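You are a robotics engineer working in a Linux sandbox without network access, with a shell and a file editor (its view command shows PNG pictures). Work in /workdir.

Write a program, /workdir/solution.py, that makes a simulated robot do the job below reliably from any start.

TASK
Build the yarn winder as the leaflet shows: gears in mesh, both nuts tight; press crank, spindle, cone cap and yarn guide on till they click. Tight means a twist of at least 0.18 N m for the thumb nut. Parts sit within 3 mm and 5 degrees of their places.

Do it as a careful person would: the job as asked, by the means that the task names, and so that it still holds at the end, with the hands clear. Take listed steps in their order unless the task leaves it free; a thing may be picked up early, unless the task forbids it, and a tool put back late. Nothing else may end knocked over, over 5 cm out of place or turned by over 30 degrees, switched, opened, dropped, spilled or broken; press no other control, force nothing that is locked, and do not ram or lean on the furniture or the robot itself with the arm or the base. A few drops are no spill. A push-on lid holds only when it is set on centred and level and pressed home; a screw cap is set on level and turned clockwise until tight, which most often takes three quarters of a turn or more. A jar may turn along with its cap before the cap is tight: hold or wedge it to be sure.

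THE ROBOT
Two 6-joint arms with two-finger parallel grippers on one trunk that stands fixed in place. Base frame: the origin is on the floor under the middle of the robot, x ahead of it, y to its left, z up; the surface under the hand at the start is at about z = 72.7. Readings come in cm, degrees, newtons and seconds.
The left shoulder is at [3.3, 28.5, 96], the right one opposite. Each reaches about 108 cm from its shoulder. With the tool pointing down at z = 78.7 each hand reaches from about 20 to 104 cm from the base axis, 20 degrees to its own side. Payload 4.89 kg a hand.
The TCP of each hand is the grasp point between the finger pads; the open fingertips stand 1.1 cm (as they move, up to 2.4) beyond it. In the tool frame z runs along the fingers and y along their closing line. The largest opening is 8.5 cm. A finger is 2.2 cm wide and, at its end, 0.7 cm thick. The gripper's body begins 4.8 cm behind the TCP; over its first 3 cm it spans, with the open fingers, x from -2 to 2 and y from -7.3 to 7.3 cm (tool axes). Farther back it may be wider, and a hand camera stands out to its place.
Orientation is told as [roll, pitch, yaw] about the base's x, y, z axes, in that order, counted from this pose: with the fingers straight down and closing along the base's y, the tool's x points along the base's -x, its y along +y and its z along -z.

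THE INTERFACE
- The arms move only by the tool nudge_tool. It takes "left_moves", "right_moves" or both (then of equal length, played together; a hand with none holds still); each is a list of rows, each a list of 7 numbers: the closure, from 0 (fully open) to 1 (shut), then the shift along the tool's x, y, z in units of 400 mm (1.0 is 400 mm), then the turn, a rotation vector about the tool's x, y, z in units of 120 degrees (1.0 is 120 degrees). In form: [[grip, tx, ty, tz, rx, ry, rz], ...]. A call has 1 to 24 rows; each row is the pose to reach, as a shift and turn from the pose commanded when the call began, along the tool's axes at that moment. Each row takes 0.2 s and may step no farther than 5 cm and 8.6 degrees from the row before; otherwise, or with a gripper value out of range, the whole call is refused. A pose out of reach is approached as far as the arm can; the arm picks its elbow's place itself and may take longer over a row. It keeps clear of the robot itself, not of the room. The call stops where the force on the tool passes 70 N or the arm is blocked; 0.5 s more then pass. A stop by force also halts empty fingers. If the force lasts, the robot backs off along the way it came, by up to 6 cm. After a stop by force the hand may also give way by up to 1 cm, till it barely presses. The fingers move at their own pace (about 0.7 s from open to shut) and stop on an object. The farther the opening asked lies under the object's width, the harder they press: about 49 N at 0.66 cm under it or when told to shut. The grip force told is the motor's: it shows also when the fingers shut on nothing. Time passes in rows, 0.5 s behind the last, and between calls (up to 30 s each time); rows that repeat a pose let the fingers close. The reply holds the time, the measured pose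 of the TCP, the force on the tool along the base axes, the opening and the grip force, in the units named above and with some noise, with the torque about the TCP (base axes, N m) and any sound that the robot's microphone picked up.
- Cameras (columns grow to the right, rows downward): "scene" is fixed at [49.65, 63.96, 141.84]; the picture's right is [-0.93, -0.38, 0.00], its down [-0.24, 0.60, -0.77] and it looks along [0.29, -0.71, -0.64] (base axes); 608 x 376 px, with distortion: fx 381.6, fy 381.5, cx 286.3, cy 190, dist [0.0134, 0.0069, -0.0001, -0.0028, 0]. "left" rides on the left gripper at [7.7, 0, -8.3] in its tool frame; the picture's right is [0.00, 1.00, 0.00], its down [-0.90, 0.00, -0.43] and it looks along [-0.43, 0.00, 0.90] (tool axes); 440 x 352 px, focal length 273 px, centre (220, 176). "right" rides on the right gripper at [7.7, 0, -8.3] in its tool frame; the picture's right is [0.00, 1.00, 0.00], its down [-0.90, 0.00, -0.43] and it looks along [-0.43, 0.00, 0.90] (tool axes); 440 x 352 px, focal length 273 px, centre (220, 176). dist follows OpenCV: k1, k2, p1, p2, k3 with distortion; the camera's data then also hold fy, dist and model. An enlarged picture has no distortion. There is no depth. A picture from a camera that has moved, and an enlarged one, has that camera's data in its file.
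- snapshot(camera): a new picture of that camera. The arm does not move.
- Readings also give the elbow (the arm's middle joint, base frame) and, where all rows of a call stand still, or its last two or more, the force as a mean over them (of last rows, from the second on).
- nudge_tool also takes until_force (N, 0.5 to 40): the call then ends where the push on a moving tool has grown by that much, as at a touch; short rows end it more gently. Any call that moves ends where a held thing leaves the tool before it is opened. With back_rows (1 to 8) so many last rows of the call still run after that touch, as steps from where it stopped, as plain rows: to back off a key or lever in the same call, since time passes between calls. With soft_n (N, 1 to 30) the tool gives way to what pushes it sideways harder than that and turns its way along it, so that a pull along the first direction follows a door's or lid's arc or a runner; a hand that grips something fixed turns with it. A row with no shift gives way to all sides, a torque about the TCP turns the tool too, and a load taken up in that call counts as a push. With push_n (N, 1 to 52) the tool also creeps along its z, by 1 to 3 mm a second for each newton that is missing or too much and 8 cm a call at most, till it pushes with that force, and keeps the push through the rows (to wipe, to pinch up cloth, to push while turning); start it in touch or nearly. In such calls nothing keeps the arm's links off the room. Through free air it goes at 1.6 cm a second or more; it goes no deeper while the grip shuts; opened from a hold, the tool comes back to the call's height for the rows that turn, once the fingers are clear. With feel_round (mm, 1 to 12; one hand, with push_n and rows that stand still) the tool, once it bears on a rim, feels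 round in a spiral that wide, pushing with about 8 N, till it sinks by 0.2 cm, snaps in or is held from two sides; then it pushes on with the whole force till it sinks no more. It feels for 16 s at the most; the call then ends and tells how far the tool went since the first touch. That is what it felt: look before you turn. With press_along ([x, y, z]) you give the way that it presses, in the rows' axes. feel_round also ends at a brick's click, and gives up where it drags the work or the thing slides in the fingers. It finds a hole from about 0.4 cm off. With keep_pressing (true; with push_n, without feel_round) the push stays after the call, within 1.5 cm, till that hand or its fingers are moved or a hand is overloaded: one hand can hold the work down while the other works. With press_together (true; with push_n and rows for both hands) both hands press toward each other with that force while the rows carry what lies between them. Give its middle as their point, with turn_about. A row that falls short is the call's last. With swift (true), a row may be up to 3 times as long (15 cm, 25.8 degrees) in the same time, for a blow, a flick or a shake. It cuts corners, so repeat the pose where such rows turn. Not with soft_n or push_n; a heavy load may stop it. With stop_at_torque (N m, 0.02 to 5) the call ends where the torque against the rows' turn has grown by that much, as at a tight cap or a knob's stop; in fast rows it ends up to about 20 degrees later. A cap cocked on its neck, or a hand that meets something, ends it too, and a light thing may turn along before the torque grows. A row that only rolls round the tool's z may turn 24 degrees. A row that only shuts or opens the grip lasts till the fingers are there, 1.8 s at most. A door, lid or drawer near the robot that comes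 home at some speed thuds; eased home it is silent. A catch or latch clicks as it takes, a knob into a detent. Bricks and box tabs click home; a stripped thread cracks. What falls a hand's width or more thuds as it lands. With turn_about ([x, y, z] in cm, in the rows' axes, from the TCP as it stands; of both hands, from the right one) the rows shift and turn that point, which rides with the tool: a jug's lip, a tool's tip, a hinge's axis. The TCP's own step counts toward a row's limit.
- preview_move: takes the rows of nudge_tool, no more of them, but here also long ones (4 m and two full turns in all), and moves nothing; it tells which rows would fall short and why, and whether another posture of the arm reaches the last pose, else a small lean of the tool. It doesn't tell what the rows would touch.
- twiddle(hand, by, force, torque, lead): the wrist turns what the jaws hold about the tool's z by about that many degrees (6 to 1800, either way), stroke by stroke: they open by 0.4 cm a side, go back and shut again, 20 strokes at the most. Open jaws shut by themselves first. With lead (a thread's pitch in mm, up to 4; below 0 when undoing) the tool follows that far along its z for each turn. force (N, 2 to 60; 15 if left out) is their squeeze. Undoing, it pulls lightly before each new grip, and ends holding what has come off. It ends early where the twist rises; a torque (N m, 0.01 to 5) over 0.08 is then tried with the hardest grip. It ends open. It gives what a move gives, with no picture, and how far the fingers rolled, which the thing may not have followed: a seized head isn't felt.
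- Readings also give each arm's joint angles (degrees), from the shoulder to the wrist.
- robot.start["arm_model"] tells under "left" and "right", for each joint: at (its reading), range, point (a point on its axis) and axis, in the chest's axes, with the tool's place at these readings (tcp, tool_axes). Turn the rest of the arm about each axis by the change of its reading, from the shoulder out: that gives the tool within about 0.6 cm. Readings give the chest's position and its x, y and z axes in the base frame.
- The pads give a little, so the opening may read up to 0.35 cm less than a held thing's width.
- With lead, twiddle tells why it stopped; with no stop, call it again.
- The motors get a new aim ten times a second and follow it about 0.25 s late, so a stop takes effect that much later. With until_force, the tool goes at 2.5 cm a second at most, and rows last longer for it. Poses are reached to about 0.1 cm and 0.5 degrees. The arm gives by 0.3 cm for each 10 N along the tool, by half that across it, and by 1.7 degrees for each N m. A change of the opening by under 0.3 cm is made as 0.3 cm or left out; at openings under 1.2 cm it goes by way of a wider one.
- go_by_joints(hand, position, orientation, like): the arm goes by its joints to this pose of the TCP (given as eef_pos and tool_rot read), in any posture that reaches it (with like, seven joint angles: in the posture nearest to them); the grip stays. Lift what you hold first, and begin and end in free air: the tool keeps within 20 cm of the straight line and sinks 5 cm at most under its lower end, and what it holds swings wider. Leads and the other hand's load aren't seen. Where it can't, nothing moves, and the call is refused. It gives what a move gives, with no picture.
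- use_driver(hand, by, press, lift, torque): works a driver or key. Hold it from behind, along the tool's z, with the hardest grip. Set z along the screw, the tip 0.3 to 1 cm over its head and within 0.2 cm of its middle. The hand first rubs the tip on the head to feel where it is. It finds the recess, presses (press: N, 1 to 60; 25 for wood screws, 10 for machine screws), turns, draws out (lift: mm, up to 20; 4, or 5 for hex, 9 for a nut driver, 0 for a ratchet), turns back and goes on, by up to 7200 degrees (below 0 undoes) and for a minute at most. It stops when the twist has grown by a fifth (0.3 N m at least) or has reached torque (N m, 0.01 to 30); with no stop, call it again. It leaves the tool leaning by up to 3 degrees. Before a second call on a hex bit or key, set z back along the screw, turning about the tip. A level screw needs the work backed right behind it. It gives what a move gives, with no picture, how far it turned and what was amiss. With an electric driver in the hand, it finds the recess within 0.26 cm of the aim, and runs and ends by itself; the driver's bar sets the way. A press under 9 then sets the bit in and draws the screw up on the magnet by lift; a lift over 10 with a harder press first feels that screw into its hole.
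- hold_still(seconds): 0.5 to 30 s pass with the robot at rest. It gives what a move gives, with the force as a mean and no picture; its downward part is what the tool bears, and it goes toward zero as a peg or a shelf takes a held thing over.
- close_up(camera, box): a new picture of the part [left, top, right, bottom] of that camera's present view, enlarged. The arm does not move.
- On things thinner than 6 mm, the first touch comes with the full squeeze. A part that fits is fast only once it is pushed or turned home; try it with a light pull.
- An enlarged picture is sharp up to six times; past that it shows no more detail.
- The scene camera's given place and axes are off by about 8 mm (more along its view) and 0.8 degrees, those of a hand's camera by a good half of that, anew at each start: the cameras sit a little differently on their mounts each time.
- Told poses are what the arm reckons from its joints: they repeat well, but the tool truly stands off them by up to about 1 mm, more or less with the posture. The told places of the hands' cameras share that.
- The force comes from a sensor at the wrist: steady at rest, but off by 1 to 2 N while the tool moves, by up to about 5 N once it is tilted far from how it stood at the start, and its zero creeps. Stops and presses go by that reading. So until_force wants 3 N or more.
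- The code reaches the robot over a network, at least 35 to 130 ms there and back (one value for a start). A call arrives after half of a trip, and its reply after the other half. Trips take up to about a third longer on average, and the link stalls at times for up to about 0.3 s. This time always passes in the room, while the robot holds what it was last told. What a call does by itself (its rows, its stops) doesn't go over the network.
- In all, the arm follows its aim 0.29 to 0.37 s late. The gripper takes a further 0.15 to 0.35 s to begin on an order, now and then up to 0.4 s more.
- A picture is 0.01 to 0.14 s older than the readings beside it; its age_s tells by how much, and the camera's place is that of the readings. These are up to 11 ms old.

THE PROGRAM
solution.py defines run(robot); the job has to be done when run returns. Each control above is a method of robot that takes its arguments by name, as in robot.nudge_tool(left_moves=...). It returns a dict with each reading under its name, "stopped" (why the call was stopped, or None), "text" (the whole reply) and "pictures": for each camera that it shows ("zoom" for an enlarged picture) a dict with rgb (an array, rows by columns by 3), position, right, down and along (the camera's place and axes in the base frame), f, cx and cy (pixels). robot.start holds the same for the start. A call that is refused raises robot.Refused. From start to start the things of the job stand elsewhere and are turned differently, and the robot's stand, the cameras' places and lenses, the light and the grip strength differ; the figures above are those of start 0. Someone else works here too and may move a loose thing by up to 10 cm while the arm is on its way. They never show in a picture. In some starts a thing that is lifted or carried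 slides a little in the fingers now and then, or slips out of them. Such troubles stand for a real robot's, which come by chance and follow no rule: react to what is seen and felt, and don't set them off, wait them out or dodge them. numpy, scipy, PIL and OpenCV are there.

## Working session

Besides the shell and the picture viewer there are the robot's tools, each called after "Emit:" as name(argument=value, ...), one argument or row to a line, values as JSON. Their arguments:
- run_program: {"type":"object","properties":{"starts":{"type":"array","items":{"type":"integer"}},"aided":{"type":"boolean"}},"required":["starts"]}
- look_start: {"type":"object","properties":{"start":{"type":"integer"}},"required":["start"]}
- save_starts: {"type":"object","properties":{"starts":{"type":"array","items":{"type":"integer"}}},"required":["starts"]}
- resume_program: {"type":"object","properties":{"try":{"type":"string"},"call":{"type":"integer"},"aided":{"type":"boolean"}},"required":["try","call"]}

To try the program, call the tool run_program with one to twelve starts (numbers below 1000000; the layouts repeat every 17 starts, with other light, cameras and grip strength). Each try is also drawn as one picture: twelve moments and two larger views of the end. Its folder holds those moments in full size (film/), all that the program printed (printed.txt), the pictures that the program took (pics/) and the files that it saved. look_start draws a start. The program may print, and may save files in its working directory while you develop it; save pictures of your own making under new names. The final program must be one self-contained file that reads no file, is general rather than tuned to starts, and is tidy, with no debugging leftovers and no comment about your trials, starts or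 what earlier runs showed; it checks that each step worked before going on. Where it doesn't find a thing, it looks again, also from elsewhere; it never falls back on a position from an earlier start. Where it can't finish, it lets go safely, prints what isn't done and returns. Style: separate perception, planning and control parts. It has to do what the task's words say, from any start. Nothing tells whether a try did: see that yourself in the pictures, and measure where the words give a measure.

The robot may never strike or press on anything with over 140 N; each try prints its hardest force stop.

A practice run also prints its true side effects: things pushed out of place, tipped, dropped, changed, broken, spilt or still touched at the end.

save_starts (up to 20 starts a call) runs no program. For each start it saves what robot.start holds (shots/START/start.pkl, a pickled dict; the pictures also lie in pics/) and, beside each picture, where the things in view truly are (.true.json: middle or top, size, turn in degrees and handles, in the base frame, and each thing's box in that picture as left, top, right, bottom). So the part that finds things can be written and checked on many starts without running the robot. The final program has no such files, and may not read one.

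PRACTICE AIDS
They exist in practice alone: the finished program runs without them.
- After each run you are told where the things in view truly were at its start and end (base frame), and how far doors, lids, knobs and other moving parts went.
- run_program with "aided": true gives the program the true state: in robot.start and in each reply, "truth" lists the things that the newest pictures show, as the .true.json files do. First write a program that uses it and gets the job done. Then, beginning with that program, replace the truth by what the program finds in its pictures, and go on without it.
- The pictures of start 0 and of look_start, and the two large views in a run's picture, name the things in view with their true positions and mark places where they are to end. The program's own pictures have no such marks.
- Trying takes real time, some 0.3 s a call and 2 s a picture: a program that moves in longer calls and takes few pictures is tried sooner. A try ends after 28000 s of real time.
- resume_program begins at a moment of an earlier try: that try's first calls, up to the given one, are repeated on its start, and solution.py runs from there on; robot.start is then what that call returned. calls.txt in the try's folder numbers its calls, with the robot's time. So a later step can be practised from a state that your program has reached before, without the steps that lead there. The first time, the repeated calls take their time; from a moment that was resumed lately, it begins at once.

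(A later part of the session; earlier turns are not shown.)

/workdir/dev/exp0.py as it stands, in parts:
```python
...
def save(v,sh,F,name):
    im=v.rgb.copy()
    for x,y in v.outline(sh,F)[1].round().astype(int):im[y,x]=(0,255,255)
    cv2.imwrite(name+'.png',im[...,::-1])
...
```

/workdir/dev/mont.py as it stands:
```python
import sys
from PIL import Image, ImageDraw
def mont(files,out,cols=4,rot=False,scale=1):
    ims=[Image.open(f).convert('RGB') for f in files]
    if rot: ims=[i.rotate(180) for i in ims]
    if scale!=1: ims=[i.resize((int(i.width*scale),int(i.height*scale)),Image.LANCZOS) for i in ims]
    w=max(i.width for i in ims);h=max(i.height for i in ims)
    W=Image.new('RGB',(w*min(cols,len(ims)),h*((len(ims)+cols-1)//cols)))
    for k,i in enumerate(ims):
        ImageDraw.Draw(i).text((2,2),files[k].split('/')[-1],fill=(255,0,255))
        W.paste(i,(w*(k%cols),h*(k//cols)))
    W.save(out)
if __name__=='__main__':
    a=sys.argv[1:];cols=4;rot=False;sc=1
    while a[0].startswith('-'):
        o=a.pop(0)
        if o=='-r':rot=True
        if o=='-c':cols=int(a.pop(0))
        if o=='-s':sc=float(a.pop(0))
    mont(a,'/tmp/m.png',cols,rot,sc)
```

View /workdir/runs/029_start214/film.png

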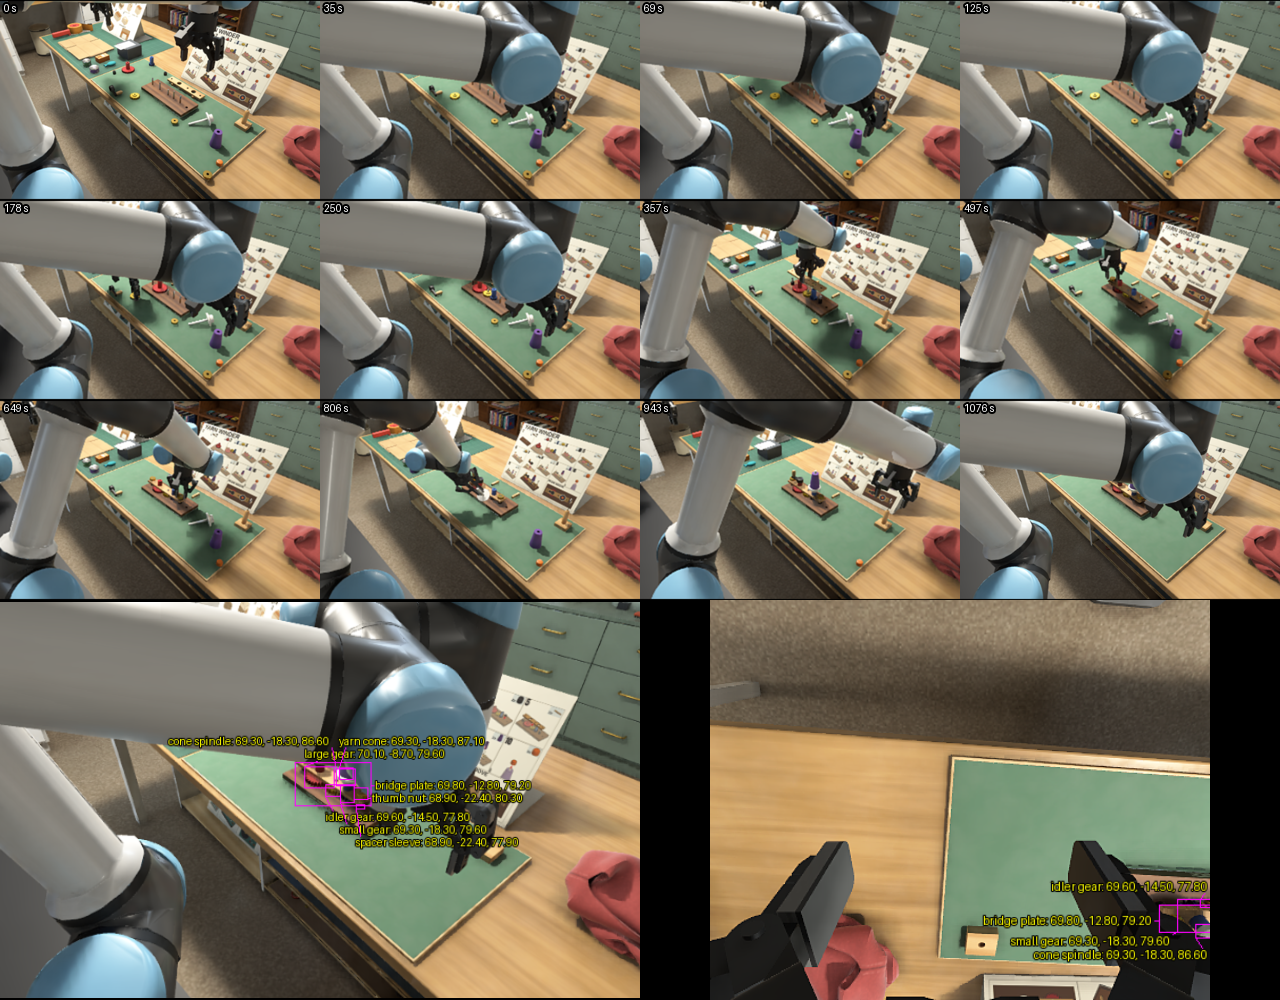

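```bash
cd /workdir && cat > /tmp/last.py <<'E'
import glob,sys
from PIL import Image, ImageDraw
def sheet(runs,n,out):
    T=(330,264)
    W=Image.new('RGB',(T[0]*n,T[1]*len(runs)))
    for r,d in enumerate(runs):
        fs=sorted(glob.glob(d+'/pics/*.png'),key=lambda f:int(f.split('/')[-1].split('_')[0]))[-n:]
        for c,f in enumerate(fs):
            i=Image.open(f).convert('RGB'); i.thumbnail(T)
            ImageDraw.Draw(i).text((2,2),d[-3:]+' '+f.split('/')[-1],fill=(255,0,255))
            W.paste(i,(T[0]*c,T[1]*r))
    W.save(out)
sheet(['runs/029_start214','runs/028_start211','runs/028_start205','runs/028_start207','runs/028_start208'],5,'/tmp/m.png')
E
python /tmp/last.py; grep -h "left the fingers" runs/028_start*/printed.txt runs/029_start*/printed.txt | sort | uniq -c; grep -lc "left the fingers" runs/028_start*/printed.txt runs/029_start*/printed.txt | wc -l; grep -v " is on\.$" runs/028_start*/printed.txt runs/029_start*/printed.txt
```

```text
      1 Trying again, as the bridge plate has left the fingers.
      1 Trying again, as the cone cap has left the fingers.
      3 Trying again, as the crank has left the fingers.
      2 Trying again, as the idler gear has left the fingers.
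      1 Trying again, as the small gear has left the fingers.
      5 Trying again, as the thumb nut has left the fingers.
9
runs/028_start200/printed.txt:Trying again, as the fingers have not got the part.
runs/028_start200/printed.txt:Trying again, as the spacer sleeve is not where it was seen.
runs/028_start200/printed.txt:Trying again, as the cone cap has left the fingers.
runs/028_start201/printed.txt:Trying again, as the yarn cone is not where it was seen.
runs/028_start202/printed.txt:Trying again, as the thumb nut has left the fingers.
runs/028_start202/printed.txt:Trying again, as the crank has left the fingers.
runs/028_start204/printed.txt:Trying again, as the idler gear has left the fingers.
runs/028_start205/printed.txt:Trying again, as no grasp brings the spacer sleeve to its place.
runs/028_start206/printed.txt:Trying again, as the small gear has left the fingers.
runs/028_start206/printed.txt:Trying again, as no grasp brings the thumb nut to its place.
runs/028_start207/printed.txt:Trying again, as the fingers have not got the part.
runs/028_start208/printed.txt:Trying again, as the idler gear has left the fingers.
runs/028_start208/printed.txt:Trying again, as the crank has left the fingers.
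runs/028_start209/printed.txt:Trying again, as the thumb nut has left the fingers.
runs/028_start210/printed.txt:Trying again, as the small gear is not where it was seen.
runs/028_start210/printed.txt:Trying again, as no grasp brings the spacer sleeve to its place.
runs/028_start210/printed.txt:Trying again, as the thumb nut has left the fingers.
runs/029_start212/printed.txt:Trying again, as the fingers have not got the part.
runs/029_start212/printed.txt:Trying again, as the large gear is not where it was seen.
runs/029_start212/printed.txt:Trying again, as the thumb nut has left the fingers.
runs/029_start212/printed.txt:Trying again, as the thumb nut has left the fingers.
runs/029_start213/printed.txt:Trying again, as the bridge plate has left the fingers.
runs/029_start213/printed.txt:Trying again, as the crank has left the fingers.
runs/029_start214/printed.txt:Trying again, as no grasp brings the cone cap to its place.
runs/029_start216/printed.txt:Trying again, as no grasp brings the cone cap to its place.
```

View /tmp/m.png

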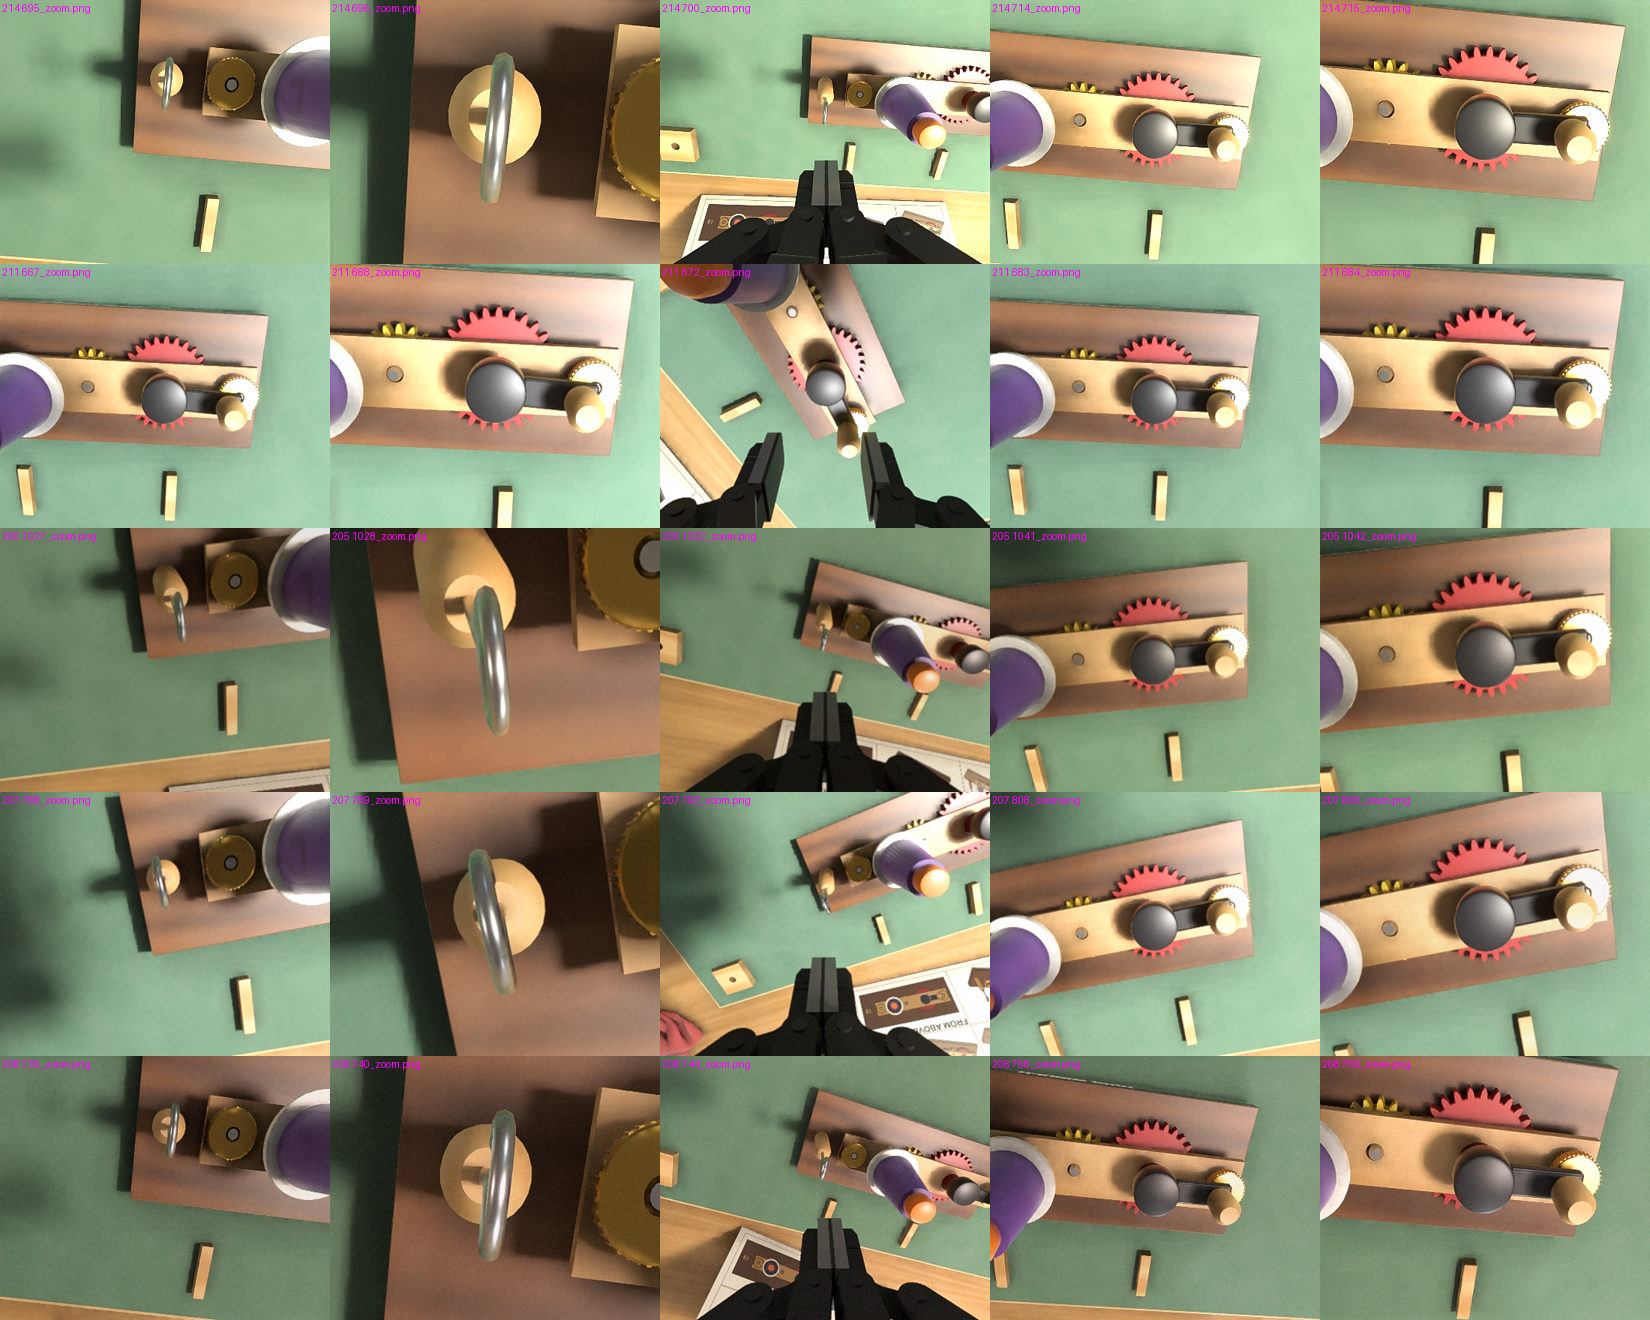

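```bash
cd /workdir && grep -n -i "click\|torque\|TIGHT" solution.py | head -50; echo; tail -3 runs/029_start214/calls.txt | cut -c1-200; grep -i -c click runs/029_start214/calls.txt; grep twiddle runs/029_start214/calls.txt | cut -c1-260; python dev/mont.py -c 3 runs/028_start211/pics/{650,654,659}_zoom.png
```

```text
536:             [(0.146, 0.989, 0), (0.146, -0.989, 0), (-0.4, 0, -0.91)], "click")
538:               "click")
540:CAP = Part("cone cap", cap_shape(), [Handle(0, 0.1, 1.4, (2.2, 2.2))], 0, tilted(90, 180), "click")
542:             tilted(90, -90), "click", grip_period=0)
563:SEAT_PLAY = {"slide": 0.45, "click": 0.55, "screw": 1.15}
1372:def tightness(fingers, rest):
1379:    """How tight each tool pose and the way up to it are. Being low beside the board, where
1381:    costs = tightness(*np.min([scene.room(side, tools @ pose(-back * Z), openings, without)
1409:        self.costs[self.possible] += 0.4 + tightness(*(group.min(axis=1) for group in gaps))
1531:    off_axis = np.where((grasps.contacts[:, :1] != 0) & (part.fixing == "click"), np.inf, 0)
1560:        costs = reach_costs(side, touching, 0, 12) + tightness(*scene.room(side, touching, opening))
1621:TIGHT = 0.26
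1662:    def clicked(self):
1663:        return "snap" in self.sounds or "click" in self.sounds
1737:        """Pushes straight down, ever harder, till something clicks or `depth` is used up."""
1740:            if self.clicked or self.push[2] > hardest or self.tool[2, 3] < lowest:
1745:        return self.clicked
1761:            resists = self.roll_to(last, -lead, stop_at_torque=0.12)
1770:    def tighten_nut(self):
1771:        """Twists a nut home; tells whether the torque for a tight nut was reached."""
1772:        self.read(self.robot.twiddle(hand=self.side, by=45, lead=10 * THREAD_PITCH, torque=TIGHT))
1774:        return "torque asked" in (self.stopped or "")
2170:        """Puts the held part on its seat, presses it if it has to click, and looks at it.
2173:        and it must not click before its turn has been checked.
2185:        if part.fixing == "click" and part is not GUIDE:
2189:        clicked = part.fixing == "click" and arm.clicked
2194:        scene.loose[-1].is_fast = clicked
2264:        """Runs a nut down its stud and tightens it; tells whether it is tight on the plate."""
2265:        width, is_tight = NUT.handles[0].widths[0], False
2271:            if is_tight or not arm.run_nut_down(arc, width, 9):
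2274:            is_tight = arm.tighten_nut()
2280:        return is_tight and thing.frame[2, 3] - seat[2, 3] < 0.35
2283:        """Presses a part home with the fingertips; tells whether it clicked."""
2287:        clicked = arm.lower(1.8) and arm.press(0.8)
2289:        return clicked

656 1071.1 s close_up
657 1071.5 s close_up
658 1076.3 s nudge_tool
0
299 497.3 s twiddle
398 672.3 s twiddle
```

View /tmp/m.png

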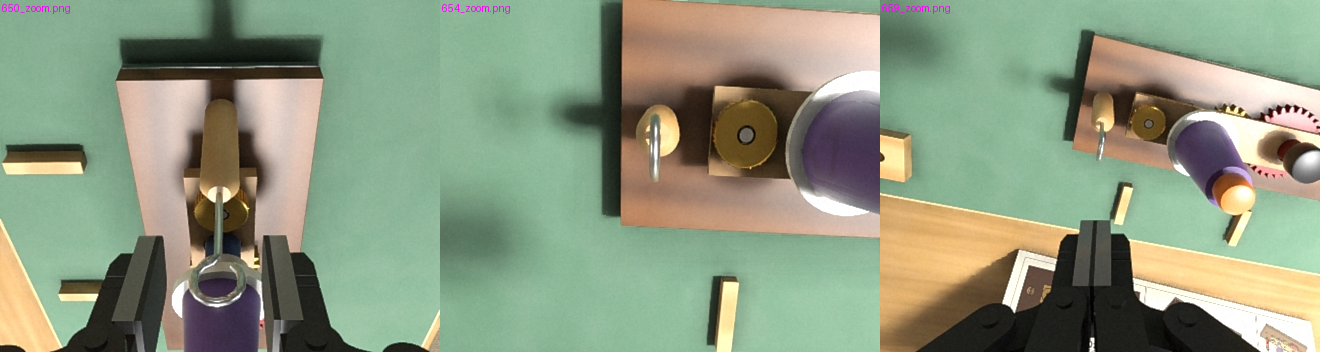

